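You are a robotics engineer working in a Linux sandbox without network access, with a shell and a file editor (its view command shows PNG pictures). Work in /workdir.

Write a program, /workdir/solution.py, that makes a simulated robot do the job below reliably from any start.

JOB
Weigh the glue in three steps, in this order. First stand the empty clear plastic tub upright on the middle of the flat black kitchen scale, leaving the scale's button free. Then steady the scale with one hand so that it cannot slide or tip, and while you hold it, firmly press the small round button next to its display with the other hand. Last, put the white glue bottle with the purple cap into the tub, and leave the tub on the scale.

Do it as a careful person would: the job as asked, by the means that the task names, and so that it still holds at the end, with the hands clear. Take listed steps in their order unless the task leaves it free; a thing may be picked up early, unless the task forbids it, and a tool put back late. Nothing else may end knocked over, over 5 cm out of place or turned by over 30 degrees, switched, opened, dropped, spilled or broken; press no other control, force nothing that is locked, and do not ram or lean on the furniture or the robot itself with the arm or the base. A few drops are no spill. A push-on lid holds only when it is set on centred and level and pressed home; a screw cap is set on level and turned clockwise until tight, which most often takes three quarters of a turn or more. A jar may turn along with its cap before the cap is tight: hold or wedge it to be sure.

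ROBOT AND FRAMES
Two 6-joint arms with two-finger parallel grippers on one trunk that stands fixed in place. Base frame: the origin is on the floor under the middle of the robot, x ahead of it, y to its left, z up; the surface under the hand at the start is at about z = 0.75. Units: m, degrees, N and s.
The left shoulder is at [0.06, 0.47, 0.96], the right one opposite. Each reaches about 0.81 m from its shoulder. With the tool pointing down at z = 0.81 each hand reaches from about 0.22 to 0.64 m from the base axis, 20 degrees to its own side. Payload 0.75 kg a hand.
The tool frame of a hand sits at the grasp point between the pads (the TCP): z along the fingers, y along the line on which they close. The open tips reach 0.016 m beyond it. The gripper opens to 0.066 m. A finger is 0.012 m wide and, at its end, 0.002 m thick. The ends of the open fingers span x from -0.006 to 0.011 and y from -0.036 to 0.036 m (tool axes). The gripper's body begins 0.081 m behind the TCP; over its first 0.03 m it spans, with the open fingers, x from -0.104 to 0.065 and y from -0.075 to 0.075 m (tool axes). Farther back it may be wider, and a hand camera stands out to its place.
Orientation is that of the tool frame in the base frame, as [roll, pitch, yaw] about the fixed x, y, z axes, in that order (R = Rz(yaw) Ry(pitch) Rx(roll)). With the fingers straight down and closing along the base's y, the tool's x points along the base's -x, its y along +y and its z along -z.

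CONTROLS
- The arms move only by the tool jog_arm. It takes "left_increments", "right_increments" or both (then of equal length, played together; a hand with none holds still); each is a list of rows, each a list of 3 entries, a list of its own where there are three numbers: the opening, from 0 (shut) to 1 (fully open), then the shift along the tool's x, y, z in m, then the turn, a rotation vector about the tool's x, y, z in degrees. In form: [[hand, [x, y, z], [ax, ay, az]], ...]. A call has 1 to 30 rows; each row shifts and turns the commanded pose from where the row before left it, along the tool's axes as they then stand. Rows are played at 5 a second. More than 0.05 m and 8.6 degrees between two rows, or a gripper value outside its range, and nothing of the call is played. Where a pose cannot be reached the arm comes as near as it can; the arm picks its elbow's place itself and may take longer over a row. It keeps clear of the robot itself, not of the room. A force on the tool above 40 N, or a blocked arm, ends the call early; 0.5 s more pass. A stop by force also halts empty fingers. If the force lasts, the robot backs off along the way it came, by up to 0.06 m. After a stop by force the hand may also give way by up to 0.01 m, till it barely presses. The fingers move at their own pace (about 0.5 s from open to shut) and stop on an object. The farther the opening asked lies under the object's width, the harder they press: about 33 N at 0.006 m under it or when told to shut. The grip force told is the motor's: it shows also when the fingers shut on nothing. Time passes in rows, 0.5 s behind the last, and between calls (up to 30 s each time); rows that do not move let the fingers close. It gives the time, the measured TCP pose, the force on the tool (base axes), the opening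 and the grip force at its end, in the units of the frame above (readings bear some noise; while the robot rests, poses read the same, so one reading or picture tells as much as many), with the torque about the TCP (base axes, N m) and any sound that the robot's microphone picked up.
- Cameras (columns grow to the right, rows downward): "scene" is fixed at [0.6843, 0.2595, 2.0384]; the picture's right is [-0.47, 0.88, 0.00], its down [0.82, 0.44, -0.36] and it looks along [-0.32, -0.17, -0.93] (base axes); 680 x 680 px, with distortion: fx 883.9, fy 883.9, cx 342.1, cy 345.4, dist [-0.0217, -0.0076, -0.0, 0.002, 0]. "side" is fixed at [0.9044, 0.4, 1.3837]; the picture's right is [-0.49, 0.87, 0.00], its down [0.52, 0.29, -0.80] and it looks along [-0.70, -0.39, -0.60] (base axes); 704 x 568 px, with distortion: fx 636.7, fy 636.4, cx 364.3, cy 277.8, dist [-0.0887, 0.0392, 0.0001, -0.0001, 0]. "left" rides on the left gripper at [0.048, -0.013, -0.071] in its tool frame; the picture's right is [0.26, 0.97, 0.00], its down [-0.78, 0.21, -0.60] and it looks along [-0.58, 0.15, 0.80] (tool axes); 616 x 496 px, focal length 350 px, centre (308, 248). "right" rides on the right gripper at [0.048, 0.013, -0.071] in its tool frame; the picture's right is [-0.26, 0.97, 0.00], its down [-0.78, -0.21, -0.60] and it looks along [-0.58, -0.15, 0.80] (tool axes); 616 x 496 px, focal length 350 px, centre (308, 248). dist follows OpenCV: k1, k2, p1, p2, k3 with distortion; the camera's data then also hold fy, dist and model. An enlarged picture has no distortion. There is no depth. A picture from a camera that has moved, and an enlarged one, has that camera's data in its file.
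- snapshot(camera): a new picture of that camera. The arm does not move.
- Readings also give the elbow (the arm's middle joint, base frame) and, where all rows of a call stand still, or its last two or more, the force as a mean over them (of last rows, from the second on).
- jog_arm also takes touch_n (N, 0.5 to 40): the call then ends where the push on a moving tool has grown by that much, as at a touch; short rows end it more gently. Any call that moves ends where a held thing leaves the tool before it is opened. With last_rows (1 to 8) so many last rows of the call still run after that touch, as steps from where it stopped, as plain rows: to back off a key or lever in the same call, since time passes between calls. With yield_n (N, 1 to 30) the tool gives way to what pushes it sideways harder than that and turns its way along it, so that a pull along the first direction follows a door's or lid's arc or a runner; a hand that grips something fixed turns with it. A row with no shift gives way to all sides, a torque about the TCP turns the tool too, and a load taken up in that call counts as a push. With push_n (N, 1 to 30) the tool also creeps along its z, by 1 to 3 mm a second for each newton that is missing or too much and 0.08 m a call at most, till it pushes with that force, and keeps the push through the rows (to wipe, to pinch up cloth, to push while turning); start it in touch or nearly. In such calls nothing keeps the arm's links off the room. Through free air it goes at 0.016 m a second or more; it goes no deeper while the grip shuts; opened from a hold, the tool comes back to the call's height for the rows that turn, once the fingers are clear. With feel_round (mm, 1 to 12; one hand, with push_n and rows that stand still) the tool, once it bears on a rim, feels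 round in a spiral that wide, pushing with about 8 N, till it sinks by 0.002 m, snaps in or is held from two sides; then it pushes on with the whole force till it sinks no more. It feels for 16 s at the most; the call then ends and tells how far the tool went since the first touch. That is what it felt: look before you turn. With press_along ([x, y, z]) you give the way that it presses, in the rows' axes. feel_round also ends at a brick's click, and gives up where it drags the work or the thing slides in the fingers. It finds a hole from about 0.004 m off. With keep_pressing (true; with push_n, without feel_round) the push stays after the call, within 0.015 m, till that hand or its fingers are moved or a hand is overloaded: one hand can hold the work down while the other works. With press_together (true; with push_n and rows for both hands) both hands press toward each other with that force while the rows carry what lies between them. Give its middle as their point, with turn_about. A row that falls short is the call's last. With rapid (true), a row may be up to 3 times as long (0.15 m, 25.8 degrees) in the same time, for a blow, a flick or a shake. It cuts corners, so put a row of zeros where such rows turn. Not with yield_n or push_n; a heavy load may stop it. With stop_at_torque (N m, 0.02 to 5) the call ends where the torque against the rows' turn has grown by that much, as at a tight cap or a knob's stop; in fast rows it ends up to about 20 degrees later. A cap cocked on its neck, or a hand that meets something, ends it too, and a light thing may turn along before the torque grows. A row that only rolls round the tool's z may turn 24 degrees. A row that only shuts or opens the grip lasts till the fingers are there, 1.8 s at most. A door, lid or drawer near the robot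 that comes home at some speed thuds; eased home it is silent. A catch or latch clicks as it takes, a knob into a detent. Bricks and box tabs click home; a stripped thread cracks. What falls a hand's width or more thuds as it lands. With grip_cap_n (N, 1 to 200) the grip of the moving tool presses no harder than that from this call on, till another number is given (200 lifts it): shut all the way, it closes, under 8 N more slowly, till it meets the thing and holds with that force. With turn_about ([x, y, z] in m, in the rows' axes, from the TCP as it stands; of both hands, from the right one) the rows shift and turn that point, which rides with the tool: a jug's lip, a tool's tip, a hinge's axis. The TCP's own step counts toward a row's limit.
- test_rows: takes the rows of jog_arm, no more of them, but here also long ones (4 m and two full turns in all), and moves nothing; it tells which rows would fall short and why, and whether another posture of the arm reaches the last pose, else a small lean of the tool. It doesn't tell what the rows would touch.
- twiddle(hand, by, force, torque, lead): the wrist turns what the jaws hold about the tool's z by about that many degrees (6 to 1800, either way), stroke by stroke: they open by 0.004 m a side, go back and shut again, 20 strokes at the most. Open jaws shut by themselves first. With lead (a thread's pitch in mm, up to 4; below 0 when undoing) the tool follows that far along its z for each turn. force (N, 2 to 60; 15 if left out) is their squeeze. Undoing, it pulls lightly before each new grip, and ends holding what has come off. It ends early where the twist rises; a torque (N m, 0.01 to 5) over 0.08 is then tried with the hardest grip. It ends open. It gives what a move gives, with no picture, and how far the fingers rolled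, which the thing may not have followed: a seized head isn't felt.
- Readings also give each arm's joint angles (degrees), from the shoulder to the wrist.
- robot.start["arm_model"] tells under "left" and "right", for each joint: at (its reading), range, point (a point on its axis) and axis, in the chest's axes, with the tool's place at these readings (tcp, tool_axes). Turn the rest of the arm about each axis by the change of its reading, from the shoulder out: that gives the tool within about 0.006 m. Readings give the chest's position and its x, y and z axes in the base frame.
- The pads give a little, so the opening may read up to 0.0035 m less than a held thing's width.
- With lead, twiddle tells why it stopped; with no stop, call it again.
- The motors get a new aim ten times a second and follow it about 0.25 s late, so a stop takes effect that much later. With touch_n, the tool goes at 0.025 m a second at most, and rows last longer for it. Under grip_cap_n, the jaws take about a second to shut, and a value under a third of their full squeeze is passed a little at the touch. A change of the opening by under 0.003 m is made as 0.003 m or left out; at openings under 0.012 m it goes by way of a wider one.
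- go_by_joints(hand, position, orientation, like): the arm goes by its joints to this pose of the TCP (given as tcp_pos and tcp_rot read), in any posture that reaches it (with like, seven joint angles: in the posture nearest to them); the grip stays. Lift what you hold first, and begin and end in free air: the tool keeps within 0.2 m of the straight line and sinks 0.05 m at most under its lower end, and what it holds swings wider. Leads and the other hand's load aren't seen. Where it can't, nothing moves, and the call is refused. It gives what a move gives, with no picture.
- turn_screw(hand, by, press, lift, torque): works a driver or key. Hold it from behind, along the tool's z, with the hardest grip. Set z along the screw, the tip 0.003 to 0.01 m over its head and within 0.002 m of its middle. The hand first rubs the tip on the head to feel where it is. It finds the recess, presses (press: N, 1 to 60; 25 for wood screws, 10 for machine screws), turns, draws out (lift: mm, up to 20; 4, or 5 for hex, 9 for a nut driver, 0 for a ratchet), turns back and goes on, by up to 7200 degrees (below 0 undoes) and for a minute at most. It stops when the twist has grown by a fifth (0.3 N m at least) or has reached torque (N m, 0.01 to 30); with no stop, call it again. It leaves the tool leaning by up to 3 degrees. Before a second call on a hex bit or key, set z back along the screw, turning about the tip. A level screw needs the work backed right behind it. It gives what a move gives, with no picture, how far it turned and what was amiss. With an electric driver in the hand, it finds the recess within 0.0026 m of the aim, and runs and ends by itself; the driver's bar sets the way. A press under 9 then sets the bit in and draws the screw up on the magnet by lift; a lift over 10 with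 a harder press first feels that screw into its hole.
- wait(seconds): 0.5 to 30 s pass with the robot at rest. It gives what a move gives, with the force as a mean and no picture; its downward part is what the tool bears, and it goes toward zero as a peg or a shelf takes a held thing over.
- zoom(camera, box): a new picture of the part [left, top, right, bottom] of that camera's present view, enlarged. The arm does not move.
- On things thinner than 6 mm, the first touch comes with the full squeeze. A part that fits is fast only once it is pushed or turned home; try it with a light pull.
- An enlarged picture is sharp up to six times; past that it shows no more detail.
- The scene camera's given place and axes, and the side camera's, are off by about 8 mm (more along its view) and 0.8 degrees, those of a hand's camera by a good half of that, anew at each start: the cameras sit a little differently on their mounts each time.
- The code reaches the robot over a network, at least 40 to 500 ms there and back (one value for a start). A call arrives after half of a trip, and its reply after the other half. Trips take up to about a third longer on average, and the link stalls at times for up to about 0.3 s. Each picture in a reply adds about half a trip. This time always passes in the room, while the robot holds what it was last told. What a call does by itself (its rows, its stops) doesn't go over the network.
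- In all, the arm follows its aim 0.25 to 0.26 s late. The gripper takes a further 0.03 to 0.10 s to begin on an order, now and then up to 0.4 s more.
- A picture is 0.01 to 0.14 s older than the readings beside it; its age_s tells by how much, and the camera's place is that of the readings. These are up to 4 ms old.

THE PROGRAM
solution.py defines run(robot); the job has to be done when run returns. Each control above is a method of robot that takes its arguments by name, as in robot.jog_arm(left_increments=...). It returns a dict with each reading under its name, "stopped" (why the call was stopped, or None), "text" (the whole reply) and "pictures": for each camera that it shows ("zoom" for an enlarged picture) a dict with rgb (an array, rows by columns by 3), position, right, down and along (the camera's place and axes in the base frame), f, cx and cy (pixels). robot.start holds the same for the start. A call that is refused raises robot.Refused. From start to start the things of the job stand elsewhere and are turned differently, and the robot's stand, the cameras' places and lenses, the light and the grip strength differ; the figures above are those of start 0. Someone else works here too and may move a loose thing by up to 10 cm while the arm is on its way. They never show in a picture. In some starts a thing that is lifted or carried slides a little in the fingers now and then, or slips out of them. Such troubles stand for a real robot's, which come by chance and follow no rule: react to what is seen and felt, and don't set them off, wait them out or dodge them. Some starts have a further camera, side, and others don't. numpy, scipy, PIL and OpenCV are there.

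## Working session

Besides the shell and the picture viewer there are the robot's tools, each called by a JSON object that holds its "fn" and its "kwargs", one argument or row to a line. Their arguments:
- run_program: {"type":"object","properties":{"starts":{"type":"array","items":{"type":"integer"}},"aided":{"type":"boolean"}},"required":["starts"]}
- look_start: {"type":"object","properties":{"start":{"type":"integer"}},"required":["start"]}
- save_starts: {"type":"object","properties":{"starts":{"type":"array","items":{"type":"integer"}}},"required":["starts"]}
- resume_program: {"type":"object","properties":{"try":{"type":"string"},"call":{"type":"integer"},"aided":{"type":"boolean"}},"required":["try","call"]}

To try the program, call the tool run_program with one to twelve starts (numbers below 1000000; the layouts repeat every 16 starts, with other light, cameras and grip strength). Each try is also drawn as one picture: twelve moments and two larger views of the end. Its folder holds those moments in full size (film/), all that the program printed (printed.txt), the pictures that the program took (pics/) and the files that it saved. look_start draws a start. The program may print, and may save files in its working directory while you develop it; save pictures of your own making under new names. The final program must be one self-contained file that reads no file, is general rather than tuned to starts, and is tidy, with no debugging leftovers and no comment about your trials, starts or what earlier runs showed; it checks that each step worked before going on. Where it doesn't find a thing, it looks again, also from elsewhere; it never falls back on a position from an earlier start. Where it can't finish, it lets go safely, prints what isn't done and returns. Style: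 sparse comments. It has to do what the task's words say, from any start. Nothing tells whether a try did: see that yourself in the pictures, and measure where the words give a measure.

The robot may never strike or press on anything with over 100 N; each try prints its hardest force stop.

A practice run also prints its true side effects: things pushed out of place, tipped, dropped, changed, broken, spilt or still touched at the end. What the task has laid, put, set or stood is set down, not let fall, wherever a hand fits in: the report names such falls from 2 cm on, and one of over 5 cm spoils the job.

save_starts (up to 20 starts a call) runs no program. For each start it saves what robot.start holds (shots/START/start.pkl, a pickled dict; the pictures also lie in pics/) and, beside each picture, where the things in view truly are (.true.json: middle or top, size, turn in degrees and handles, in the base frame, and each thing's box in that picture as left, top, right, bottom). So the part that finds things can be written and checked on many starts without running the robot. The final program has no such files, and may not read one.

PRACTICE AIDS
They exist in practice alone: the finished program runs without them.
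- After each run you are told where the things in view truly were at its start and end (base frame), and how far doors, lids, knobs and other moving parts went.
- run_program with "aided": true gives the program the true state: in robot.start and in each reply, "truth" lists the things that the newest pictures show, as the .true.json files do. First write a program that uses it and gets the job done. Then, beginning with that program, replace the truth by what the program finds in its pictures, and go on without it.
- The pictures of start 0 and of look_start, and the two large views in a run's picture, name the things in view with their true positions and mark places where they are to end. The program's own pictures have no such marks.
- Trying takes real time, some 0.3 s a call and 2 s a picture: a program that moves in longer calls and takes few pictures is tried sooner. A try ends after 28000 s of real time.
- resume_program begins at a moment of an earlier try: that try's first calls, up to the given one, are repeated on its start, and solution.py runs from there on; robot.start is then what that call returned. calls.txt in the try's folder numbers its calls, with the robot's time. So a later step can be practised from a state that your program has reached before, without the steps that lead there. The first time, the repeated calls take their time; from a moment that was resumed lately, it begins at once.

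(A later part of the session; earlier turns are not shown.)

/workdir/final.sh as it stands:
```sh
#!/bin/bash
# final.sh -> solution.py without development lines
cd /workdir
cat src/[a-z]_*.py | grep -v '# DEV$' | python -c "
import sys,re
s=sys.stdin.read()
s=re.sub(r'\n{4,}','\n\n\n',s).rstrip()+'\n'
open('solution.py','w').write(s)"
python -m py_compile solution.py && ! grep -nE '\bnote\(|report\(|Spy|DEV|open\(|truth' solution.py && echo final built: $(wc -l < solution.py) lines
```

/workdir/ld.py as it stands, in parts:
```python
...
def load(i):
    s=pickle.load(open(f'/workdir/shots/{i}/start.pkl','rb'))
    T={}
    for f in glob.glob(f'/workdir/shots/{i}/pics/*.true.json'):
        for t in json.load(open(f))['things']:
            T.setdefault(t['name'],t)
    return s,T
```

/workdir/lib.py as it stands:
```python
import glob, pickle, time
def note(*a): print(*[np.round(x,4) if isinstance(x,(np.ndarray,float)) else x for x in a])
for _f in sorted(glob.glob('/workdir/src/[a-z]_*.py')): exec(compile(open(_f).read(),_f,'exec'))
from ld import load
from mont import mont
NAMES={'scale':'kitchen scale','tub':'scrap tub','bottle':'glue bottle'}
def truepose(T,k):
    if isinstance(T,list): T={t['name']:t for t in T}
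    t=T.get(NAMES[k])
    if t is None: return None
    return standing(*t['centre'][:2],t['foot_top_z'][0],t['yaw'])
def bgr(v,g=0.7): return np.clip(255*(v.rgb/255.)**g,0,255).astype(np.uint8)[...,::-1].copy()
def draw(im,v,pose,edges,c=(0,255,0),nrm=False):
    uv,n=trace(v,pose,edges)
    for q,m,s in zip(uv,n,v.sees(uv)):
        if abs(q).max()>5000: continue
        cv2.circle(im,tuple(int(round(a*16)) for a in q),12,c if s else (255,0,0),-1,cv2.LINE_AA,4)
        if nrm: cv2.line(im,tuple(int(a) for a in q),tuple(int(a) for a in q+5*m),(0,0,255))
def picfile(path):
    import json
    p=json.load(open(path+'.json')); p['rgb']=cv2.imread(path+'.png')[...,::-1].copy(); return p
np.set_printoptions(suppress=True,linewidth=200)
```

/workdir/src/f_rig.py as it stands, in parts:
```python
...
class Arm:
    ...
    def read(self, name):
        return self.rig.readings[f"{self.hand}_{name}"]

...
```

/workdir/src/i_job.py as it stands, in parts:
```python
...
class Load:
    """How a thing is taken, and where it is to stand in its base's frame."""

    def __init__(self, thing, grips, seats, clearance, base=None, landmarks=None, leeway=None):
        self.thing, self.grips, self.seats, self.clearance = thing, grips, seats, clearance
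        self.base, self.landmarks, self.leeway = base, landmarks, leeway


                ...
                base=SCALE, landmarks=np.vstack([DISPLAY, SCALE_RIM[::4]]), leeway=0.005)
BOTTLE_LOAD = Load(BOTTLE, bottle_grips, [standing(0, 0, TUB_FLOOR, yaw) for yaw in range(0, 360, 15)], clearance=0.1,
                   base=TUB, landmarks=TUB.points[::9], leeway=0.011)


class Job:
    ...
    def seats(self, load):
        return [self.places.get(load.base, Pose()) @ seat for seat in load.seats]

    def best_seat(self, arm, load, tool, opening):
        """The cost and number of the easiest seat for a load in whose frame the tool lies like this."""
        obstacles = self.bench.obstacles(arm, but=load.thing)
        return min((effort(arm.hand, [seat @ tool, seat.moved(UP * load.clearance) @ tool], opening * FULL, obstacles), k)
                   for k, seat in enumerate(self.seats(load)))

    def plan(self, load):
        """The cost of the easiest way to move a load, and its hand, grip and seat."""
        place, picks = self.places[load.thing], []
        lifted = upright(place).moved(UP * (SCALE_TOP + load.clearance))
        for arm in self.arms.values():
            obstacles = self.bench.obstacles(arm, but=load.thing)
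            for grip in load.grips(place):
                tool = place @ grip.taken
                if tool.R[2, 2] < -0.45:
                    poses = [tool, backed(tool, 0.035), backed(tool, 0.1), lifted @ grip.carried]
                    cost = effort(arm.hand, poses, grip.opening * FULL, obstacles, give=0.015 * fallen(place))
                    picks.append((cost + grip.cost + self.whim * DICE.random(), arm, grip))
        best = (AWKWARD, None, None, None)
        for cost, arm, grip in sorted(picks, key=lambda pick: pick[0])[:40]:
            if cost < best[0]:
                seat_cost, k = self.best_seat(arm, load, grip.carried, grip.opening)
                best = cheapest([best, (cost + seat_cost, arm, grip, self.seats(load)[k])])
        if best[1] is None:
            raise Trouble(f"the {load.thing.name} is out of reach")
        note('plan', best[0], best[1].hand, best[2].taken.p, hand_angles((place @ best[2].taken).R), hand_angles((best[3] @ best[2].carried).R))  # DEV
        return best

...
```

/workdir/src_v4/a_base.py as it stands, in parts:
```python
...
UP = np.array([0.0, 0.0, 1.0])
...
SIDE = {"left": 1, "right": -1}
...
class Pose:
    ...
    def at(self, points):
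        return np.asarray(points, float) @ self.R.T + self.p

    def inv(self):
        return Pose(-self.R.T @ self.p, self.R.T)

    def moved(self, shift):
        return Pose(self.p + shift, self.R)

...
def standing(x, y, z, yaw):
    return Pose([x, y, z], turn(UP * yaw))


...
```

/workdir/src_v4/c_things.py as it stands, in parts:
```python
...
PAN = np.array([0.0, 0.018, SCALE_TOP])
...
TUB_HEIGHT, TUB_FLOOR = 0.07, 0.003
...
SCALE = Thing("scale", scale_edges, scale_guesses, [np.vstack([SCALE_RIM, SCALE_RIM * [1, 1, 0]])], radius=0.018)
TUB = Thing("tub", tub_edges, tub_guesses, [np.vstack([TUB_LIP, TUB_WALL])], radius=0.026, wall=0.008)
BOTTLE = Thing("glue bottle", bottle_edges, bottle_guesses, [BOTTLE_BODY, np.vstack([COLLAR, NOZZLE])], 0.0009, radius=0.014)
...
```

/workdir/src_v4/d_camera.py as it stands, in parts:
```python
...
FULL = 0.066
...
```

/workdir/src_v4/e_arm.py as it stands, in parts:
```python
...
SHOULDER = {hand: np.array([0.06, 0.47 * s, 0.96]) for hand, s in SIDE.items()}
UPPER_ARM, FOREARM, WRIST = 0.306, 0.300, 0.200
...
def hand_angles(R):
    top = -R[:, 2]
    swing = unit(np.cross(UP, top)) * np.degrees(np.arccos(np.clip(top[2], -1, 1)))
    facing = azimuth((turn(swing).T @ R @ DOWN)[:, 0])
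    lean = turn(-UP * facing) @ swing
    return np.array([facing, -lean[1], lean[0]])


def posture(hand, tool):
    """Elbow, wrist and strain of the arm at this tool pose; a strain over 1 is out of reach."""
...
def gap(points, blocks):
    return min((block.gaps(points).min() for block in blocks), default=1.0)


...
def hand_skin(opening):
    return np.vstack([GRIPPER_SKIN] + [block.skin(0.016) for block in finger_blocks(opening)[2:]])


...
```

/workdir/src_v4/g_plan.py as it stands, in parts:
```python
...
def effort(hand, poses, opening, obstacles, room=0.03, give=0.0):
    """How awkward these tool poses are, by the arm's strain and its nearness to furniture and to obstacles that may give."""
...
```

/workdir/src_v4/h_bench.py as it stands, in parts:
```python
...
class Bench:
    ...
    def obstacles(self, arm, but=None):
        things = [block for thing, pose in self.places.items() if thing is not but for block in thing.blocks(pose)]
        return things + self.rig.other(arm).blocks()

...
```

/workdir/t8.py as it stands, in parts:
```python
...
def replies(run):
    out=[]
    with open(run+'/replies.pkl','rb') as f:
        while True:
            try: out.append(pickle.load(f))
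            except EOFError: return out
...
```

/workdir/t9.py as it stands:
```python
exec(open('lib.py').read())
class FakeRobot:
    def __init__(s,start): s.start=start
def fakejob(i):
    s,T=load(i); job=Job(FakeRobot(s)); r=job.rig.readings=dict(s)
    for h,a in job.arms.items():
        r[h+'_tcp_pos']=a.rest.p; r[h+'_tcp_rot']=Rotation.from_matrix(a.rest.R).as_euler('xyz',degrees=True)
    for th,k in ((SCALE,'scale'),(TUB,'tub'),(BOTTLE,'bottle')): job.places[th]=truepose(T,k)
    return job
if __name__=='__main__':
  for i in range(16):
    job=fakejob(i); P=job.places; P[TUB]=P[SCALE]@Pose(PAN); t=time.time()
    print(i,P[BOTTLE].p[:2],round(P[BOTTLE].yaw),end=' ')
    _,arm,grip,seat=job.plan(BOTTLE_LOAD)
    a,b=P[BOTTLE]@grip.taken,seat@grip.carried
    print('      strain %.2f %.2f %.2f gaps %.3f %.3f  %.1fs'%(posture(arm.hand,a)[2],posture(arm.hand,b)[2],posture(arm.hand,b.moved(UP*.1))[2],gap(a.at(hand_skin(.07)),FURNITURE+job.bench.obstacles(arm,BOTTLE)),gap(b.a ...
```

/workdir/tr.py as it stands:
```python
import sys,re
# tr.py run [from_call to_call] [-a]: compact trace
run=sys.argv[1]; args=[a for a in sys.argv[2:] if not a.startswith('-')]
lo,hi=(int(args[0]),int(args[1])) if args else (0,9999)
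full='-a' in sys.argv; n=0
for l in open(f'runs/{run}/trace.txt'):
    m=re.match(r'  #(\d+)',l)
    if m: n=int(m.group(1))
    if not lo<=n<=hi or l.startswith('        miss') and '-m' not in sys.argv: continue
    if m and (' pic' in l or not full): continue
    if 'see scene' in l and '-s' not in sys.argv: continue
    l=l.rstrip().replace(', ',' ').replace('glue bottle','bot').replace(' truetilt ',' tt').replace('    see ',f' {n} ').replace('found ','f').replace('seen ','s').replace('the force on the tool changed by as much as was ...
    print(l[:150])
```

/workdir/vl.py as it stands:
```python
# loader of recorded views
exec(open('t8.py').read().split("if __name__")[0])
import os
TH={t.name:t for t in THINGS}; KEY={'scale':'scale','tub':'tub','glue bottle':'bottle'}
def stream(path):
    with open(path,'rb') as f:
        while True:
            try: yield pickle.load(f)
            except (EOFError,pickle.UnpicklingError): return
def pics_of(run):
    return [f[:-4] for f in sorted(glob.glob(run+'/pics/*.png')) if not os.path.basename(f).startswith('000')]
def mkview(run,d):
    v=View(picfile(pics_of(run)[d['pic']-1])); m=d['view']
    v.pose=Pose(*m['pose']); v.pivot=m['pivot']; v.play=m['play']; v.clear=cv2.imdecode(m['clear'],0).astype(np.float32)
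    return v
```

```bash
cd /workdir; python tr.py 026_start46 78 140 -a | cut -c1-130 | grep -vE 'grip_cap|tub on scale' | head -60; python tr.py 026_start51 -s | grep -E 'f0.37' 
```

```text
  #78  r12 push_n=14 t 111.0 [.275 .0157 .7856] F[1.5 3.2 18.2] o0.0
      | heard: click
bear right [-.0003 -.0029 -.0024]
holder [-3.3 3.8 16.4]
  #79  r5 t 112.7 [.2688 .0119 .8435] F[7.4 19.3 -5.4] o0.0
  #80  l5 t 114.3 [.3025 .1672 .8494] F[9.2 -9.7 -7.2] o0.0
  #81  l3 t 115.5 [.3001 .1945 .8928] F[10.2 -7.9 -5.4] o0.0
  #82  l12 t 118.8 [.3013 .5935 1.0759] F[-8.0 -5.7 -7.2] o0.0
  #84  r3 t 121.5 [.2588 .0007 .8898] F[-.1 -1.5 -9.0] o0.0
  #85  r16 t 125.6 [.298 -.605 1.073] F[-9.9 5.0 -9.9] o0.0
bottle in tub [.1536 .044 -.018] .0147
plan 21.6388 right [-.0014 .0004 .1414] [4.2 45.0 -.0] [83.3 45.0 .0]
plan 20.0625 right [-.0005 -.0009 .1417] [79.2 30.0 .0] [89.3 30.0 -.0]
  #92  r14 t 134.5 [.3944 -.1456 .9613] F[-12.0 -9.6 -1.1] o0.0588
 93 right bot [.407 -.088 .837] yaw 19 lean .1 f0.93 s0.75 err [3 2 0] yaw -0 tt0
  #94  r3 t 136.0 [.3962 -.1087 .9199] F[-12.9 -11.4 .3] o0.0588
  #95  r1 t 136.8 [.3998 -.1062 .9211] F[13.6 11.0 -2.1] o0.0588
  #96  r1 t 137.7 [.3969 -.1079 .9259] F[14.5 13.0 -3.5] o0.0588
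 97 right bot [.407 -.09 .837] yaw 19 lean .5 f0.93 s0.66 err [3 0 0] yaw -0 tt0
  #98  r4 t 139.3 [.3964 -.0895 .8852] F[-11.2 -12.6 2.0] o0.0588
 99 right bot [.407 -.09 .837] yaw 20 lean .5 f0.85 s0.71 err [3 0 0] yaw 1 tt0
  #100  r1 t 140.6 [.4015 -.0884 .8869] F[-15.1 -12.1 .1] o0.0588
  #102  r2 t 143.4 [.4041 -.0887 .9088] F[.0 .5 -12.3] o0.0292
  #103  r4 t 144.8 [.3882 -.146 .919] F[15.0 12.1 -6.1] o0.0292
  #104  r1 t 145.7 [.3845 -.1482 .9152] F[1.3 2.0 3.2] o0.0292
  #105  r10 push_n=3 t 148.3 [.3839 -.1487 .8996] F[1.5 .5 4.8] o0.0292
  #106  r10 push_n=3 t 151.0 [.3841 -.1478 .8881] F[.0 -.7 7.7] o0.0292
  #107  r10 push_n=3 t 153.6 [.3842 -.1474 .8881] F[1.9 1.5 8.0] o0.0292
  #109  r4 t 156.3 [.3855 -.1809 .9377] F[-2.1 .2 -9.5] o0.0659
  #110  r16 t 160.4 [.294 -.6039 1.0784] F[-10.6 6.1 -10.0] o0.0659
bottle in tub [.2145 .0353 -.018] .0053
plan 9.1219 right [.0 .0 .078] [11.9 40.0 -.0] [7.2 40.0 .0]
  #115  l11 t 167.3 [.1709 .1926 1.0968] F[-1.3 9.2 -7.3] o0.0659
  #116  r12 t 170.6 [.3336 -.1635 .9025] F[-6.3 -12.8 1.4] o0.0659
 117 right bot [.395 -.146 .835] yaw 29 lean .6 f0.77 s0.84 err [7 3 -2] yaw 1 tt0
  #118  r3 t 172.6 [.3687 -.1444 .8572] F[-8.4 -10.2 4.8] o0.0659
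  #119  r1 t 173.5 [.3691 -.1449 .8565] F[5.6 12.8 -6.8] o0.0659
  #120  r1 t 174.3 [.3686 -.1435 .8651] F[9.7 13.4 -7.0] o0.0659
 121 right bot [.39 -.149 .837] yaw 28 lean .6 f0.83 s0.82 err [2 0 0] yaw 0 tt0
  #122  r4 t 176.2 [.392 -.1434 .8297] F[-7.9 -10.3 5.5] o0.0659
 123 right bot [.386 -.149 .836] yaw 20 lean .6 f0.78 s0.45 err [-2 0 -1] yaw -8 tt0
  #124  r3 t 177.8 [.3879 -.1398 .8306] F[-6.4 -13.3 4.3] o0.0659
  #126  r5 t 181.2 [.3873 -.1421 .9479] F[.1 -1.2 -13.4] o0.0462
  #127  r5 t 182.9 [.3684 -.0299 .953] F[-6.1 -19.4 -5.4] o0.0462
  #128  r5 t 184.5 [.3778 .0749 .9505] F[-10.1 -31.8 -6.3] o0.0462
 129 left tub [.384 .072 .804] yaw -97 lean .3 f0.97 s0.78 err [4 6 1] yaw 0 tt0
 129 left bot [.388 .077 .954] yaw 32 lean 1.0 f0.80 s0.35 err [7 3 -2] yaw 2 tt1
over seat [.0033 .006 .0962] .9863
  #130  r4 t 186.3 [.3725 .0719 .874] F[-.3 1.0 2.6] o0.0462
  #131  r1 t 187.2 [.3731 .07 .8697] F[9.4 28.2 -6.2] o0.0462
  #132  r1 t 188.2 [.3742 .067 .8715] F[10.4 35.9 -7.7] o0.0462
  #133  r1 t 189.2 [.3747 .0685 .8789] F[4.9 15.7 -10.0] o0.0462
 134 left tub [.384 .072 .803] yaw -97 lean .3 f0.95 s0.61 err [4 6 0] yaw 0 tt0
 134 left bot [.383 .068 .882] yaw 23 lean .5 f0.49 s0.24 err [5 3 -2] yaw 2 tt0
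over seat [.0002 -.0006 .024] .0948
  #135  r10 push_n=3 t 192.6 [.3752 .0711 .8664] F[.6 2.7 3.2] o0.0462
  #136  r10 push_n=3 t 195.2 [.3769 .0705 .855] F[-1.2 .3 6.3] o0.0459
  #137  r10 push_n=3 t 197.8 [.3771 .0705 .855] F[-1.8 -2.3 6.2] o0.0459
  #139  r3 t 200.3 [.338 .0701 .896] F[7.0 29.2 -3.7] o0.0659
set down height .0004
 7 scene tub [.644 .288 .746] yaw 90 lean .0 f0.37 s0.91 err [212 12 -39] yaw 40 tt0
```

```bash
cd /workdir; cat > t26.py <<'E'
exec(open('vl.py').read())
rows=[]
for run in glob.glob('runs/01[67]_*')+glob.glob('runs/02[456]_*'):
    for i,(n,kw,r) in enumerate(stream(run+'/replies.pkl')):
        for h in SIDE:
            if n=='jog_arm' and h+'_increments' in kw and 'push_n' not in kw:
                t=Pose(r[h+'_tcp_pos'],Rotation.from_euler('xyz',r[h+'_tcp_rot'],degrees=True).as_matrix())
                e,w,s=posture(h,t); rows.append((np.linalg.norm(w-SHOULDER[h]),np.linalg.norm(r[h+'_contact_force']),s,run[5:],i,h))
a=np.array([r[:3] for r in rows])
for lo in np.r_[0.2,0.25,0.3,0.35,0.4,0.45,0.5,0.52,0.54,0.55,0.56,0.57,0.58]:
    hi=lo+(.05 if lo<.5 else .02 if lo<.54 else .01); b=a[(a[:,0]>=lo)&(a[:,0]<hi)]
    if len(b): print('%.2f n%d'%(lo,len(b)),np.percentile(b[:,1],[50,90,100]).round(1))
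for r in sorted(rows,key=lambda r:-r[1])[:12]: print('%.3f %.1f %.2f'%r[:3],*r[3:])
E
python t26.py
```

```text
0.20 n20 [ 9.9 13.8 14.3]
0.25 n98 [11.1 14.8 16. ]
0.30 n319 [11.9 15.4 18.5]
0.35 n387 [13.  16.  21.1]
0.40 n1288 [13.5 16.2 20.2]
0.45 n613 [11.3 20.  26.8]
0.50 n261 [11.2 23.1 28.7]
0.52 n119 [20.  24.6 29. ]
0.54 n54 [13.4 27.2 29.3]
0.55 n34 [16.3 27.7 35.6]
0.56 n37 [25.6 30.6 34.4]
0.57 n14 [30.5 33.8 38.2]
0.574 38.2 0.82 026_start46 132 right
0.558 35.6 0.66 024_start30 133 right
0.562 34.4 0.71 016_start7 109 right
0.570 34.3 0.78 024_start31 141 right
0.579 34.0 0.88 026_start46 128 right
0.578 33.4 0.86 024_start30 128 right
0.578 32.9 0.87 017_start11 98 right
0.580 32.9 0.88 016_start7 105 right
0.565 32.4 0.73 026_start43 103 right
0.565 31.1 0.73 026_start43 102 right
0.576 30.7 0.84 025_start36 137 right
0.573 30.6 0.81 024_start31 139 right
```

```bash
cd /workdir; cat > t27.py <<'E'
exec(open('t9.py').read().split("if __name__")[0])
def note(*a): pass
for i in range(16):
    job=fakejob(i); P=job.places; P[TUB]=P[SCALE]@Pose(PAN); t=time.time()
    c,arm,grip,seat=job.plan(BOTTLE_LOAD); a,b=P[BOTTLE]@grip.taken,seat@grip.carried
    ln=lambda t:np.linalg.norm(t.at([0,0,-WRIST])-SHOULDER[arm.hand])
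    print(i,'c%.1f len %.3f %.3f %.3f'%(c,ln(a),ln(b),ln(b.moved(.1*UP))),(P[TUB].inv()@seat).p[:2].round(3),hand_angles(b.R).round(),'gap %.3f %.1fs'%(gap(b.at(hand_skin(.07)),job.bench.obstacles(arm,BOTTLE)),time.time()-t))
E
python t27.py > /tmp/old.txt; python - <<'E'
p='/workdir/src/i_job.py'; s=open(p).read()
old='''BOTTLE_LOAD = Load(BOTTLE, bottle_grips, [standing(0, 0, TUB_FLOOR, yaw) for yaw in range(0, 360, 15)], clearance=0.1,
                   base=TUB, landmarks=TUB.points[::9], leeway=0.011)
'''
new='''BOTTLE_LOAD = Load(BOTTLE, bottle_grips, [standing(x, 0, TUB_FLOOR, yaw) for x in (0, -0.022, 0.022) for yaw in range(0, 360, 15)],
                   clearance=0.1, base=TUB, landmarks=TUB.points[::9], leeway=0.011)
'''
assert old in s; s=s.replace(old,new)
old='''        obstacles = self.bench.obstacles(arm, but=load.thing)
        return min((effort(arm.hand, [seat @ tool, seat.moved(UP * load.clearance) @ tool], opening * FULL, obstacles), k)
                   for k, seat in enumerate(self.seats(load)))
'''
new='''        obstacles, seats = self.bench.obstacles(arm, but=load.thing), self.seats(load)

        def cost(seat):
            poses = [seat @ tool, seat.moved(UP * load.clearance) @ tool]
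            return effort(arm.hand, poses, opening * FULL, obstacles) + 45 * np.linalg.norm(seat.p - seats[0].p)

        return min((cost(seat), k) for k, seat in enumerate(seats))
'''
assert old in s; s=s.replace(old,new)
old='''    """How a thing is taken, and where it is to stand in its base's frame."""'''
new='''    """How a thing is taken, and where it may stand in its base's frame; the first seat is the middle."""'''
assert old in s; s=s.replace(old,new)
open(p,'w').write(s)
E
python t27.py > /tmp/new.txt; paste -d'|' /tmp/old.txt /tmp/new.txt | tr -s ' ' | sed 's/0\./\./g'
```

```text
0 c4.8 len .326 .448 .468 [. .] [36. 4. .] gap .024 1.1s|0 c4.8 len .326 .448 .468 [. .] [36. 4. .] gap .024 1.6s
1 c2.9 len .345 .481 .500 [. .] [26. 4. .] gap .027 .9s|1 c2.9 len .345 .481 .500 [. .] [26. 4. .] gap .027 1.0s
2 c.4 len .401 .481 .499 [. .] [18. 4. -.] gap .027 .7s|2 c.4 len .401 .481 .499 [. .] [18. 4. -.] gap .027 .7s
3 c5.9 len .293 .549 .565 [. .] [-16. 4. .] gap .024 .8s|3 c5.9 len .293 .549 .565 [. .] [-16. 4. .] gap .024 1.1s
4 c12.5 len .422 .564 .577 [. .] [17. 47. -.] gap .016 .6s|4 c12.5 len .422 .564 .577 [. .] [17. 47. -.] gap .016 .9s
5 c1.9 len .317 .525 .542 [. .] [-. 4. .] gap .027 .9s|5 c1.9 len .317 .525 .542 [. .] [-. 4. .] gap .027 1.1s
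6 c18.2 len .385 .511 .525 [. .] [ 8. 47. .] gap .020 .6s|6 c18.2 len .385 .511 .525 [. .] [ 8. 47. .] gap .020 .7s
7 c12.8 len .355 .539 .556 [. .] [24. 4. .] gap .014 1.8s|7 c12.8 len .355 .539 .556 [. .] [24. 4. .] gap .014 3.4s
8 c2.5 len .351 .518 .535 [. .] [-15. 4. .] gap .025 .9s|8 c2.5 len .351 .518 .535 [. .] [-15. 4. .] gap .025 1.1s
9 c6.9 len .511 .511 .528 [. .] [-22. 4. .] gap .027 .8s|9 c6.9 len .511 .511 .528 [. .] [-22. 4. .] gap .027 .8s
10 c11.4 len .273 .514 .532 [. .] [-4. 4. .] gap .027 .9s|10 c11.4 len .273 .514 .532 [. .] [-4. 4. .] gap .027 1.0s
11 c8.4 len .328 .563 .579 [. .] [ 4. 4. .] gap .019 1.4s|11 c8.4 len .328 .563 .579 [. .] [ 4. 4. .] gap .019 2.6s
12 c8.3 len .374 .544 .561 [. .] [-14. 4. .] gap .024 .7s|12 c8.3 len .374 .544 .561 [. .] [-14. 4. .] gap .024 .9s
13 c4.1 len .371 .530 .547 [. .] [-. 4. .] gap .025 .7s|13 c4.1 len .371 .530 .547 [. .] [-. 4. .] gap .025 .8s
14 c21.6 len .428 .505 .533 [. .] [84. 45. .] gap .066 1.1s|14 c21.6 len .428 .505 .533 [. .] [84. 45. .] gap .066 1.9s
15 c23.8 len .231 .513 .541 [. .] [71. 45. -.] gap .066 .9s|15 c23.2 len .246 .532 .564 [.022 . ] [56. 3. -.] gap .070 1.4s
```

```bash
cd /workdir; sed -i 's/return effort(arm.hand, poses, opening \* FULL, obstacles) + 45/return effort(arm.hand, poses, opening * FULL, obstacles, give=0.007) + 45/' src/i_job.py; python t27.py > /tmp/new.txt; cp src_v4/i_job.py src/i_job.py; python - <<'E'
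p='/workdir/src/i_job.py'; s=open(p).read()
old='''        return min((effort(arm.hand, [seat @ tool, seat.moved(UP * load.clearance) @ tool], opening * FULL, obstacles), k)
                   for k, seat in enumerate(self.seats(load)))
'''
new='''        ways = [[seat @ tool, seat.moved(UP * load.clearance) @ tool] for seat in self.seats(load)]
        return min((effort(arm.hand, way, opening * FULL, obstacles, give=0.007), k) for k, way in enumerate(ways))
'''
assert old in s; s=s.replace(old,new)
open(p,'w').write(s)
E
python t27.py > /tmp/new2.txt; paste -d'|' /tmp/new2.txt /tmp/new.txt | tr -s ' ' | sed 's/ 0\./ ./g'
```

```text
0 c2.7 len .344 .455 .475 [0. .] [29. 40. .] gap .019 .8s|0 c2.7 len .344 .455 .475 [0. .] [29. 40. .] gap .019 1.0s
1 c2.5 len .345 .502 .520 [0. .] [11. 40. -0.] gap .019 .8s|1 c2.5 len .345 .502 .520 [0. .] [11. 40. -0.] gap .019 1.0s
2 c0.3 len .401 .481 .499 [0. .] [18. 40. -0.] gap .027 .6s|2 c0.3 len .401 .481 .499 [0. .] [18. 40. -0.] gap .027 .7s
3 c3.8 len .305 .531 .548 [0. .] [-8. 40. .] gap .019 .7s|3 c3.8 len .305 .531 .548 [0. .] [-8. 40. .] gap .019 .9s
4 c8.1 len .422 .564 .577 [0. .] [17. 47. -0.] gap .016 .6s|4 c7.0 len .436 .543 .560 [0.022 . ] [32. 40. -0.] gap .014 .9s
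5 c1.3 len .317 .497 .515 [0. .] [15. 40. .] gap .019 .9s|5 c1.3 len .317 .497 .515 [0. .] [15. 40. .] gap .019 .9s
6 c16.1 len .385 .511 .525 [0. .] [ 8. 47. .] gap .020 .5s|6 c16.1 len .385 .511 .525 [0. .] [ 8. 47. .] gap .020 .6s
7 c6.1 len .355 .539 .556 [0. .] [24. 40. .] gap .014 1.2s|7 c6.1 len .355 .539 .556 [0. .] [24. 40. .] gap .014 2.0s
8 c1.8 len .369 .501 .519 [0. .] [-7. 40. .] gap .019 .9s|8 c1.8 len .369 .501 .519 [0. .] [-7. 40. .] gap .019 .9s
9 c6.5 len .511 .478 .496 [0. .] [-7. 40. .] gap .020 .8s|9 c6.5 len .511 .478 .496 [0. .] [-7. 40. .] gap .020 .8s
10 c11.1 len .273 .487 .505 [0. .] [11. 40. .] gap .019 .8s|10 c11.1 len .273 .487 .505 [0. .] [11. 40. .] gap .019 .8s
11 c3.5 len .312 .522 .539 [0. .] [27. 40. .] gap .014 1.0s|11 c3.5 len .312 .522 .539 [0. .] [27. 40. .] gap .014 1.3s
12 c7.2 len .360 .542 .556 [0. .] [-14. 47. -0.] gap .020 .7s|12 c7.2 len .360 .542 .556 [0. .] [-14. 47. -0.] gap .020 .8s
13 c3.6 len .357 .524 .538 [0. .] [-0. 47. -0.] gap .020 .7s|13 c3.6 len .357 .524 .538 [0. .] [-0. 47. -0.] gap .020 .8s
14 c21.6 len .428 .505 .533 [0. .] [84. 45. .] gap .066 1.0s|14 c21.6 len .428 .505 .533 [0. .] [84. 45. .] gap .066 1.8s
15 c23.8 len .231 .513 .541 [0. .] [71. 45. -0.] gap .066 .9s|15 c23.2 len .246 .532 .564 [0.022 . ] [56. 30. -0.] gap .070 1.4s
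```

```bash
cd /workdir; python - <<'E'
p='/workdir/src/i_job.py'; s=open(p).read()
old='''BOTTLE_LOAD = Load(BOTTLE, bottle_grips, [standing(0, 0, TUB_FLOOR, yaw) for yaw in range(0, 360, 15)], clearance=0.1,
                   base=TUB, landmarks=TUB.points[::9], leeway=0.011)
'''
new='''BOTTLE_LOAD = Load(BOTTLE, bottle_grips, [standing(x, 0, TUB_FLOOR, yaw) for x in (0, -0.02, 0.02) for yaw in range(0, 360, 15)],
                   clearance=0.1, base=TUB, landmarks=TUB.points[::9], leeway=0.011)
'''
assert old in s; s=s.replace(old,new)
old=s[s.index("        obstacles = self.bench.obstacles(arm, but=load.thing)\n        ways"):s.index("    def plan(self, load)")]
new='''        obstacles, seats = self.bench.obstacles(arm, but=load.thing), self.seats(load)

        def cost(seat):
            poses = [seat @ tool, seat.moved(UP * load.clearance) @ tool]
            return effort(arm.hand, poses, opening * FULL, obstacles, give=0.007) + 50 * np.linalg.norm(seat.p - seats[0].p)

        return min((cost(seat), k) for k, seat in enumerate(seats))

'''
s=s.replace(old,new)
old='''    """How a thing is taken, and where it is to stand in its base's frame."""'''
new='''    """How a thing is taken, and where it may stand in its base's frame; the first seat is the middle."""'''
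assert old in s; s=s.replace(old,new)
open(p,'w').write(s)
E
python t27.py | tr -s ' ' | sed 's/ 0\./ ./g' | awk '{print $1,$2,$4,$5,$6,$7,$8}' | tr '\n' ';'; ./final.sh; python unused.py; ./build.sh
```

```text
0 c2.7 .344 .455 .475 [0. .];1 c2.5 .345 .502 .520 [0. .];2 c0.3 .401 .481 .499 [0. .];3 c3.8 .305 .531 .548 [0. .];4 c7.1 .436 .545 .561 [0.02 .;5 c1.3 .317 .497 .515 [0. .];6 c16.1 .385 .511 .525 [0. .];7 c6.1 .355 .539 .556 [0. .];8 c1.8 .369 .501 .519 [0. .];9 c6.5 .511 .478 .496 [0. .];10 c11.1 .273 .487 .505 [0. .];11 c3.5 .312 .522 .539 [0. .];12 c7.2 .360 .542 .556 [0. .];13 c3.6 .357 .524 .538 [0. .];14 c21.6 .428 .505 .533 [0. .];15 c23.4 .246 .534 .566 [0.02 .;final built: 1400 lines
unused ['_', '__init__', '__matmul__', 'run']
undefined []
tub_grips {'place'}
long lines []
built
```

{"fn": "run_program", "kwargs": {
  "starts": [52,55,59,62,63,68,75,78],
  "aided": true
}}

```text
start 52: the program ran to its end; ended at 253 s after 154 calls; force stops 0; side effects: none; picture: runs/027_start52/film.png
truly, at the start (base frame, m): scrap tub middle [0.415, 0.27, 0.785], turned -68.0 degrees; kitchen scale pan top [0.495, 0.052, 0.768], turned -89.0 degrees; kitchen scale middle [0.477, 0.052, 0.759], turned -89.0 degrees; kitchen scale tare button middle [0.392, -0.004, 0.769], slid to -0.0 (shut 0.0, open 0.002); glue bottle middle [0.531, -0.203, 0.837], turned -136.0 degrees; foam offcut middle [0.679, 0.201, 0.819], turned 96.0 degrees; foam offcut middle [0.692, 0.267, 0.786], turned 65.0 degrees; foam offcut middle [0.704, 0.179, 0.81], turned 144.0 degrees; foam offcut middle [0.678, 0.083, 0.789], turned 3.0 degrees
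truly, at the end (base frame, m): scrap tub middle [0.492, 0.049, 0.803], turned -90.0 degrees; kitchen scale pan top [0.495, 0.052, 0.768], turned -89.0 degrees; kitchen scale middle [0.477, 0.052, 0.759], turned -89.0 degrees; kitchen scale tare button middle [0.392, -0.004, 0.769], slid to -0.0 (shut 0.0, open 0.002); glue bottle middle [0.486, 0.06, 0.859], turned -136.0 degrees; pot of red poster paint middle [0.35, 0.66, 0.771], turned 90.0 degrees; pot of green poster paint middle [0.35, 0.75, 0.771], turned 90.0 degrees; flat paint brush middle [0.425, 0.74, 0.755], turned 92.0 degrees; unpainted foam flower head middle [0.519, 0.661, 0.759], turned 104.0 degrees; tumbler middle [0.36, 0.86, 0.796], turned 90.0 degrees; unpainted foam flower head middle [0.519, 0.76, 0.759], turned 74.0 degrees
truly, parts that move: kitchen scale tare button slides from 0 (shut) to 2 (open) mm: -0 at the start, -0 to 2 on the way, -0 at the end; wooden box lid turns from 0 (shut) to 100 (open) degrees: -0 at the start, -0 to -0 on the way, -0 at the end
Looking again, as the tub is not where it was.
Looking again, as the right arm was stopped in row 5 (right hand): the held thing left the tool; the commanded pose is now the measured one.
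Done.

start 55: the program ran to its end; ended at 193 s after 119 calls; force stops 0; side effects: none; picture: runs/027_start55/film.png
truly, at the start (base frame, m): scrap tub middle [0.384, 0.287, 0.785], turned -2.0 degrees; kitchen scale pan top [0.408, 0.068, 0.768], turned -103.0 degrees; kitchen scale middle [0.39, 0.072, 0.759], turned -103.0 degrees; kitchen scale tare button middle [0.294, 0.038, 0.769], slid to -0.0 (shut 0.0, open 0.002); glue bottle middle [0.351, -0.273, 0.837], turned 123.0 degrees; foam offcut middle [0.679, 0.301, 0.819], turned 96.0 degrees; foam offcut middle [0.692, 0.367, 0.786], turned 65.0 degrees; foam offcut middle [0.704, 0.279, 0.81], turned 144.0 degrees; foam offcut middle [0.678, 0.183, 0.789], turned 3.0 degrees; foam bar middle [0.731, 0.378, 0.795], turned 29.0 degrees; foam scrap middle [0.739, 0.357, 0.793], turned 102.0 degrees; foam offcut middle [0.722, 0.179, 0.823], turned 94.0 degrees; foam offcut middle [0.778, 0.307, 0.828], turned 121.0 degrees; foam sheet offcut middle [0.674, 0.532, 0.766], turned 102.0 degrees; foam flower middle [0.809, -0.095, 0.791], turned 90.0 degrees; foam flower middle [0.806, -0.017, 0.791], turned 90.0 degrees
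truly, at the end (base frame, m): scrap tub middle [0.408, 0.066, 0.803], turned -104.0 degrees; kitchen scale pan top [0.408, 0.068, 0.768], turned -103.0 degrees; kitchen scale middle [0.39, 0.072, 0.759], turned -103.0 degrees; kitchen scale tare button middle [0.294, 0.038, 0.769], slid to -0.0 (shut 0.0, open 0.002); glue bottle middle [0.409, 0.068, 0.859], turned -165.0 degrees; pot of red poster paint middle [0.35, 0.76, 0.771], turned 90.0 degrees; pencil middle [0.5, -0.79, 0.754], turned 96.0 degrees; flat paint brush middle [0.425, 0.84, 0.755], turned 92.0 degrees; pen pot middle [0.37, -0.91, 0.799], turned 90.0 degrees
truly, parts that move: kitchen scale tare button slides from 0 (shut) to 2 (open) mm: -0 at the start, -0 to 2 on the way, -0 at the end; wooden box lid turns from 0 (shut) to 100 (open) degrees: -0 at the start, -0 to -0 on the way, -0 at the end
Done.

start 59: the program ran to its end; ended at 221 s after 115 calls; force stops 0; side effects: none; picture: runs/027_start59/film.png
truly, at the start (base frame, m): scrap tub middle [0.362, 0.358, 0.785], turned -122.0 degrees; kitchen scale pan top [0.37, 0.071, 0.768], turned -101.0 degrees; kitchen scale middle [0.352, 0.074, 0.759], turned -101.0 degrees; kitchen scale tare button middle [0.257, 0.036, 0.769], slid to -0.0 (shut 0.0, open 0.002); glue bottle middle [0.387, -0.247, 0.837], turned 165.0 degrees; foam offcut middle [0.629, 0.251, 0.819], turned 96.0 degrees; foam offcut middle [0.654, 0.228, 0.81], turned 144.0 degrees; foam offcut middle [0.642, 0.317, 0.786], turned 65.0 degrees; foam offcut middle [0.628, 0.133, 0.789], turned 2.0 degrees; foam bar middle [0.681, 0.328, 0.795], turned 29.0 degrees; foam offcut middle [0.672, 0.128, 0.823], turned 94.0 degrees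; foam scrap middle [0.69, 0.307, 0.793], turned 102.0 degrees; foam offcut middle [0.728, 0.257, 0.828], turned 121.0 degrees; foam flower middle [0.756, -0.067, 0.791], turned 90.0 degrees; foam offcut middle [0.681, 0.122, 0.806], turned 67.0 degrees; foam flower middle [0.759, -0.146, 0.791], turned 90.0 degrees
truly, at the end (base frame, m): scrap tub middle [0.37, 0.066, 0.803], turned 78.0 degrees; kitchen scale pan top [0.37, 0.07, 0.768], turned -101.0 degrees; kitchen scale middle [0.352, 0.074, 0.759], turned -101.0 degrees; kitchen scale tare button middle [0.257, 0.036, 0.769], slid to -0.0 (shut 0.0, open 0.002); glue bottle middle [0.368, 0.066, 0.859], turned -160.0 degrees; pot of red poster paint middle [0.3, 0.71, 0.771], turned 90.0 degrees; pencil middle [0.45, -0.84, 0.754], turned 96.0 degrees; wooden box lid middle [0.65, -0.526, 0.819], turned to -0.0 degrees (shut 0.0, open 100.0)
truly, parts that move: kitchen scale tare button slides from 0 (shut) to 2 (open) mm: -0 at the start, -0 to 2 on the way, -0 at the end; wooden box lid turns from 0 (shut) to 100 (open) degrees: -0 at the start, -0 to -0 on the way, -0 at the end
Done.

start 62: the program ran to its end; ended at 242 s after 168 calls; force stops 0; side effects: none; picture: runs/027_start62/film.png
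truly, at the start (base frame, m): scrap tub middle [0.374, 0.397, 0.785], turned 100.0 degrees; kitchen scale pan top [0.379, 0.064, 0.768], turned -96.0 degrees; kitchen scale middle [0.361, 0.066, 0.759], turned -96.0 degrees; kitchen scale tare button middle [0.27, 0.021, 0.769], slid to -0.0 (shut 0.0, open 0.002); glue bottle middle [0.404, -0.09, 0.837], turned 19.0 degrees; foam offcut middle [0.629, 0.301, 0.819], turned 96.0 degrees; foam offcut middle [0.654, 0.278, 0.81], turned 144.0 degrees; foam offcut middle [0.642, 0.367, 0.786], turned 65.0 degrees; foam bar middle [0.681, 0.378, 0.795], turned 29.0 degrees; foam offcut middle [0.628, 0.183, 0.789], turned 2.0 degrees; foam scrap middle [0.69, 0.357, 0.793], turned 102.0 degrees; foam offcut middle [0.672, 0.178, 0.823], turned 94.0 degrees; foam offcut middle [0.728, 0.307, 0.828], turned 121.0 degrees; foam sheet offcut middle [0.624, 0.531, 0.766], turned 102.0 degrees; foam offcut middle [0.681, 0.172, 0.806], turned 67.0 degrees; foam offcut middle [0.73, 0.288, 0.806], turned 101.0 degrees
truly, at the end (base frame, m): scrap tub middle [0.38, 0.063, 0.803], turned 84.0 degrees; kitchen scale pan top [0.379, 0.064, 0.768], turned -96.0 degrees; kitchen scale middle [0.361, 0.066, 0.759], turned -96.0 degrees; kitchen scale tare button middle [0.27, 0.021, 0.769], slid to -0.0 (shut 0.0, open 0.002); glue bottle middle [0.383, 0.065, 0.859], turned 26.0 degrees; pot of red poster paint middle [0.3, 0.76, 0.771], turned 90.0 degrees; pencil middle [0.45, -0.79, 0.754], turned 96.0 degrees; pen pot middle [0.32, -0.91, 0.799], turned 90.0 degrees; flat paint brush middle [0.375, 0.84, 0.755], turned 92.0 degrees
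truly, parts that move: kitchen scale tare button slides from 0 (shut) to 2 (open) mm: -0 at the start, -0 to 2 on the way, -0 at the end; wooden box lid turns from 0 (shut) to 100 (open) degrees: -0 at the start, -0 to -0 on the way, -0 at the end
Looking again, as the right arm was stopped in row 5 (right hand): the held thing left the tool; the commanded pose is now the measured one.
Done.

start 63: the program ran to its end; ended at 289 s after 178 calls; force stops 0; side effects: none; picture: runs/027_start63/film.png
truly, at the start (base frame, m): scrap tub middle [0.38, 0.292, 0.785], turned -176.0 degrees; kitchen scale pan top [0.449, 0.035, 0.77], turned -109.0 degrees; kitchen scale middle [0.432, 0.041, 0.761], turned -109.0 degrees; kitchen scale tare button middle [0.333, 0.017, 0.771], slid to -0.0 (shut 0.0, open 0.002); glue bottle middle [0.288, -0.348, 0.837], turned 41.0 degrees; foam offcut middle [0.629, 0.201, 0.819], turned 96.0 degrees; foam offcut middle [0.642, 0.267, 0.786], turned 65.0 degrees; foam offcut middle [0.654, 0.178, 0.81], turned 144.0 degrees; foam bar middle [0.681, 0.278, 0.795], turned 29.0 degrees; foam offcut middle [0.628, 0.083, 0.789], turned 2.0 degrees; foam scrap middle [0.69, 0.257, 0.793], turned 102.0 degrees; foam offcut middle [0.672, 0.078, 0.823], turned 94.0 degrees; foam offcut middle [0.728, 0.207, 0.828], turned 121.0 degrees; foam sheet offcut middle [0.624, 0.431, 0.766], turned 102.0 degrees; foam offcut middle [0.681, 0.072, 0.806], turned 67.0 degrees; foam offcut middle [0.73, 0.188, 0.806], turned 101.0 degrees
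truly, at the end (base frame, m): scrap tub middle [0.449, 0.033, 0.805], turned -110.0 degrees; kitchen scale pan top [0.449, 0.035, 0.77], turned -109.0 degrees; kitchen scale middle [0.432, 0.041, 0.761], turned -109.0 degrees; kitchen scale tare button middle [0.333, 0.017, 0.771], slid to -0.0 (shut 0.0, open 0.002); glue bottle middle [0.447, 0.039, 0.861], turned 37.0 degrees; wooden box lid middle [0.65, -0.576, 0.819], turned to -0.0 degrees (shut 0.0, open 100.0)
truly, parts that move: kitchen scale tare button slides from 0 (shut) to 2 (open) mm: -0 at the start, -0 to 2 on the way, -0 at the end; wooden box lid turns from 0 (shut) to 100 (open) degrees: -0 at the start, -0 to -0 on the way, -0 at the end
Looking again, as the right hand does not see the scale.
Looking again, as the tub is not where it was.
Done.

start 68: the program ran to its end; ended at 178 s after 116 calls; force stops 0; side effects: none; picture: runs/027_start68/film.png
truly, at the start (base frame, m): scrap tub middle [0.415, 0.27, 0.785], turned -68.0 degrees; kitchen scale pan top [0.495, 0.052, 0.768], turned -89.0 degrees; kitchen scale middle [0.477, 0.052, 0.759], turned -89.0 degrees; kitchen scale tare button middle [0.392, -0.004, 0.769], slid to -0.0 (shut 0.0, open 0.002); glue bottle middle [0.531, -0.203, 0.837], turned -136.0 degrees; foam offcut middle [0.679, 0.201, 0.819], turned 96.0 degrees; foam offcut middle [0.704, 0.178, 0.81], turned 144.0 degrees; foam offcut middle [0.678, 0.083, 0.789], turned 2.0 degrees; foam offcut middle [0.692, 0.267, 0.786], turned 65.0 degrees; foam offcut middle [0.722, 0.078, 0.823], turned 94.0 degrees; foam bar middle [0.731, 0.278, 0.795], turned 29.0 degrees; foam offcut middle [0.731, 0.072, 0.806], turned 67.0 degrees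; foam scrap middle [0.74, 0.257, 0.793], turned 102.0 degrees
truly, at the end (base frame, m): scrap tub middle [0.497, 0.047, 0.803], turned -90.0 degrees; kitchen scale pan top [0.495, 0.052, 0.768], turned -89.0 degrees; kitchen scale middle [0.477, 0.052, 0.759], turned -89.0 degrees; kitchen scale tare button middle [0.392, -0.004, 0.769], slid to -0.0 (shut 0.0, open 0.002); glue bottle middle [0.497, 0.03, 0.859], turned -153.0 degrees
truly, parts that move: kitchen scale tare button slides from 0 (shut) to 2 (open) mm: -0 at the start, -0 to 2 on the way, -0 at the end; wooden box lid turns from 0 (shut) to 100 (open) degrees: -0 at the start, -0 to -0 on the way, -0 at the end
Done.

start 75: the program ran to its end; ended at 163 s after 114 calls; force stops 0; side effects: none; picture: runs/027_start75/film.png
truly, at the start (base frame, m): scrap tub middle [0.362, 0.358, 0.785], turned -122.0 degrees; kitchen scale pan top [0.37, 0.071, 0.768], turned -101.0 degrees; kitchen scale middle [0.352, 0.074, 0.759], turned -101.0 degrees; kitchen scale tare button middle [0.257, 0.036, 0.769], slid to -0.0 (shut 0.0, open 0.002); glue bottle middle [0.387, -0.247, 0.837], turned 165.0 degrees; foam offcut middle [0.629, 0.251, 0.819], turned 96.0 degrees; foam offcut middle [0.642, 0.317, 0.786], turned 65.0 degrees; foam offcut middle [0.654, 0.228, 0.81], turned 144.0 degrees; foam bar middle [0.681, 0.328, 0.795], turned 29.0 degrees; foam offcut middle [0.628, 0.133, 0.789], turned 2.0 degrees; foam scrap middle [0.69, 0.307, 0.793], turned 102.0 degrees; foam offcut middle [0.672, 0.128, 0.823], turned 94.0 degrees; foam offcut middle [0.728, 0.257, 0.828], turned 121.0 degrees; foam sheet offcut middle [0.624, 0.481, 0.766], turned 102.0 degrees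; foam offcut middle [0.681, 0.122, 0.806], turned 67.0 degrees; foam flower middle [0.756, -0.067, 0.791], turned 90.0 degrees
truly, at the end (base frame, m): scrap tub middle [0.371, 0.069, 0.803], turned 79.0 degrees; kitchen scale pan top [0.37, 0.07, 0.768], turned -101.0 degrees; kitchen scale middle [0.352, 0.074, 0.759], turned -101.0 degrees; kitchen scale tare button middle [0.257, 0.036, 0.769], slid to -0.0 (shut 0.0, open 0.002); glue bottle middle [0.37, 0.075, 0.859], turned -159.0 degrees; pot of red poster paint middle [0.3, 0.71, 0.771], turned 90.0 degrees; pot of green poster paint middle [0.3, 0.8, 0.771], turned 90.0 degrees; unpainted foam flower head middle [0.47, 0.711, 0.759], turned 104.0 degrees; flat paint brush middle [0.375, 0.79, 0.755], turned 92.0 degrees; unpainted foam flower head middle [0.469, 0.81, 0.759], turned 74.0 degrees; tumbler middle [0.31, 0.91, 0.796], turned 90.0 degrees; pencil middle [0.45, -0.84, 0.754], turned 96.0 degrees; foam stem middle [0.547, 0.79, 0.755], turned 90.0 degrees; wooden box lid middle [0.65, -0.526, 0.819], turned to -0.0 degrees (shut 0.0, open 100.0)
truly, parts that move: kitchen scale tare button slides from 0 (shut) to 2 (open) mm: -0 at the start, -0 to 2 on the way, -0 at the end; wooden box lid turns from 0 (shut) to 100 (open) degrees: -0 at the start, -0 to -0 on the way, -0 at the end
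Done.

start 78: the program ran to its end; ended at 244 s after 158 calls; force stops 0; side effects: none; picture: runs/027_start78/film.png
truly, at the start (base frame, m): scrap tub middle [0.374, 0.397, 0.785], turned 100.0 degrees; kitchen scale pan top [0.379, 0.064, 0.768], turned -96.0 degrees; kitchen scale middle [0.361, 0.066, 0.759], turned -96.0 degrees; kitchen scale tare button middle [0.27, 0.021, 0.769], slid to -0.0 (shut 0.0, open 0.002); glue bottle middle [0.404, -0.09, 0.837], turned 19.0 degrees; foam offcut middle [0.629, 0.301, 0.819], turned 96.0 degrees; foam offcut middle [0.654, 0.278, 0.81], turned 144.0 degrees; foam offcut middle [0.628, 0.183, 0.789], turned 2.0 degrees; foam flower middle [0.756, -0.017, 0.791], turned 90.0 degrees; foam flower middle [0.759, -0.096, 0.791], turned 90.0 degrees; foam offcut middle [0.642, 0.367, 0.786], turned 65.0 degrees; foam offcut middle [0.672, 0.178, 0.823], turned 94.0 degrees; foam tulip middle [0.771, -0.045, 0.807], turned 90.0 degrees; foam offcut middle [0.681, 0.172, 0.806], turned 67.0 degrees; foam bar middle [0.681, 0.378, 0.795], turned 29.0 degrees; foam flower middle [0.785, 0.034, 0.791], turned 90.0 degrees
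truly, at the end (base frame, m): scrap tub middle [0.382, 0.063, 0.803], turned 83.0 degrees; kitchen scale pan top [0.379, 0.064, 0.768], turned -96.0 degrees; kitchen scale middle [0.361, 0.066, 0.759], turned -96.0 degrees; kitchen scale tare button middle [0.27, 0.02, 0.769], slid to -0.0 (shut 0.0, open 0.002); glue bottle middle [0.385, 0.067, 0.859], turned 38.0 degrees; pot of red poster paint middle [0.3, 0.76, 0.771], turned 90.0 degrees; unpainted foam flower head middle [0.47, 0.761, 0.759], turned 104.0 degrees; pencil middle [0.45, -0.79, 0.754], turned 96.0 degrees; flat paint brush middle [0.375, 0.84, 0.755], turned 92.0 degrees; pen pot middle [0.32, -0.91, 0.799], turned 90.0 degrees; unpainted foam flower head middle [0.469, 0.86, 0.759], turned 74.0 degrees
truly, parts that move: kitchen scale tare button slides from 0 (shut) to 2 (open) mm: -0 at the start, -0 to 2 on the way, -0 at the end; wooden box lid turns from 0 (shut) to 100 (open) degrees: -0 at the start, -0 to -0 on the way, -0 at the end
Looking again, as the tub is not where it was.
Done.
```

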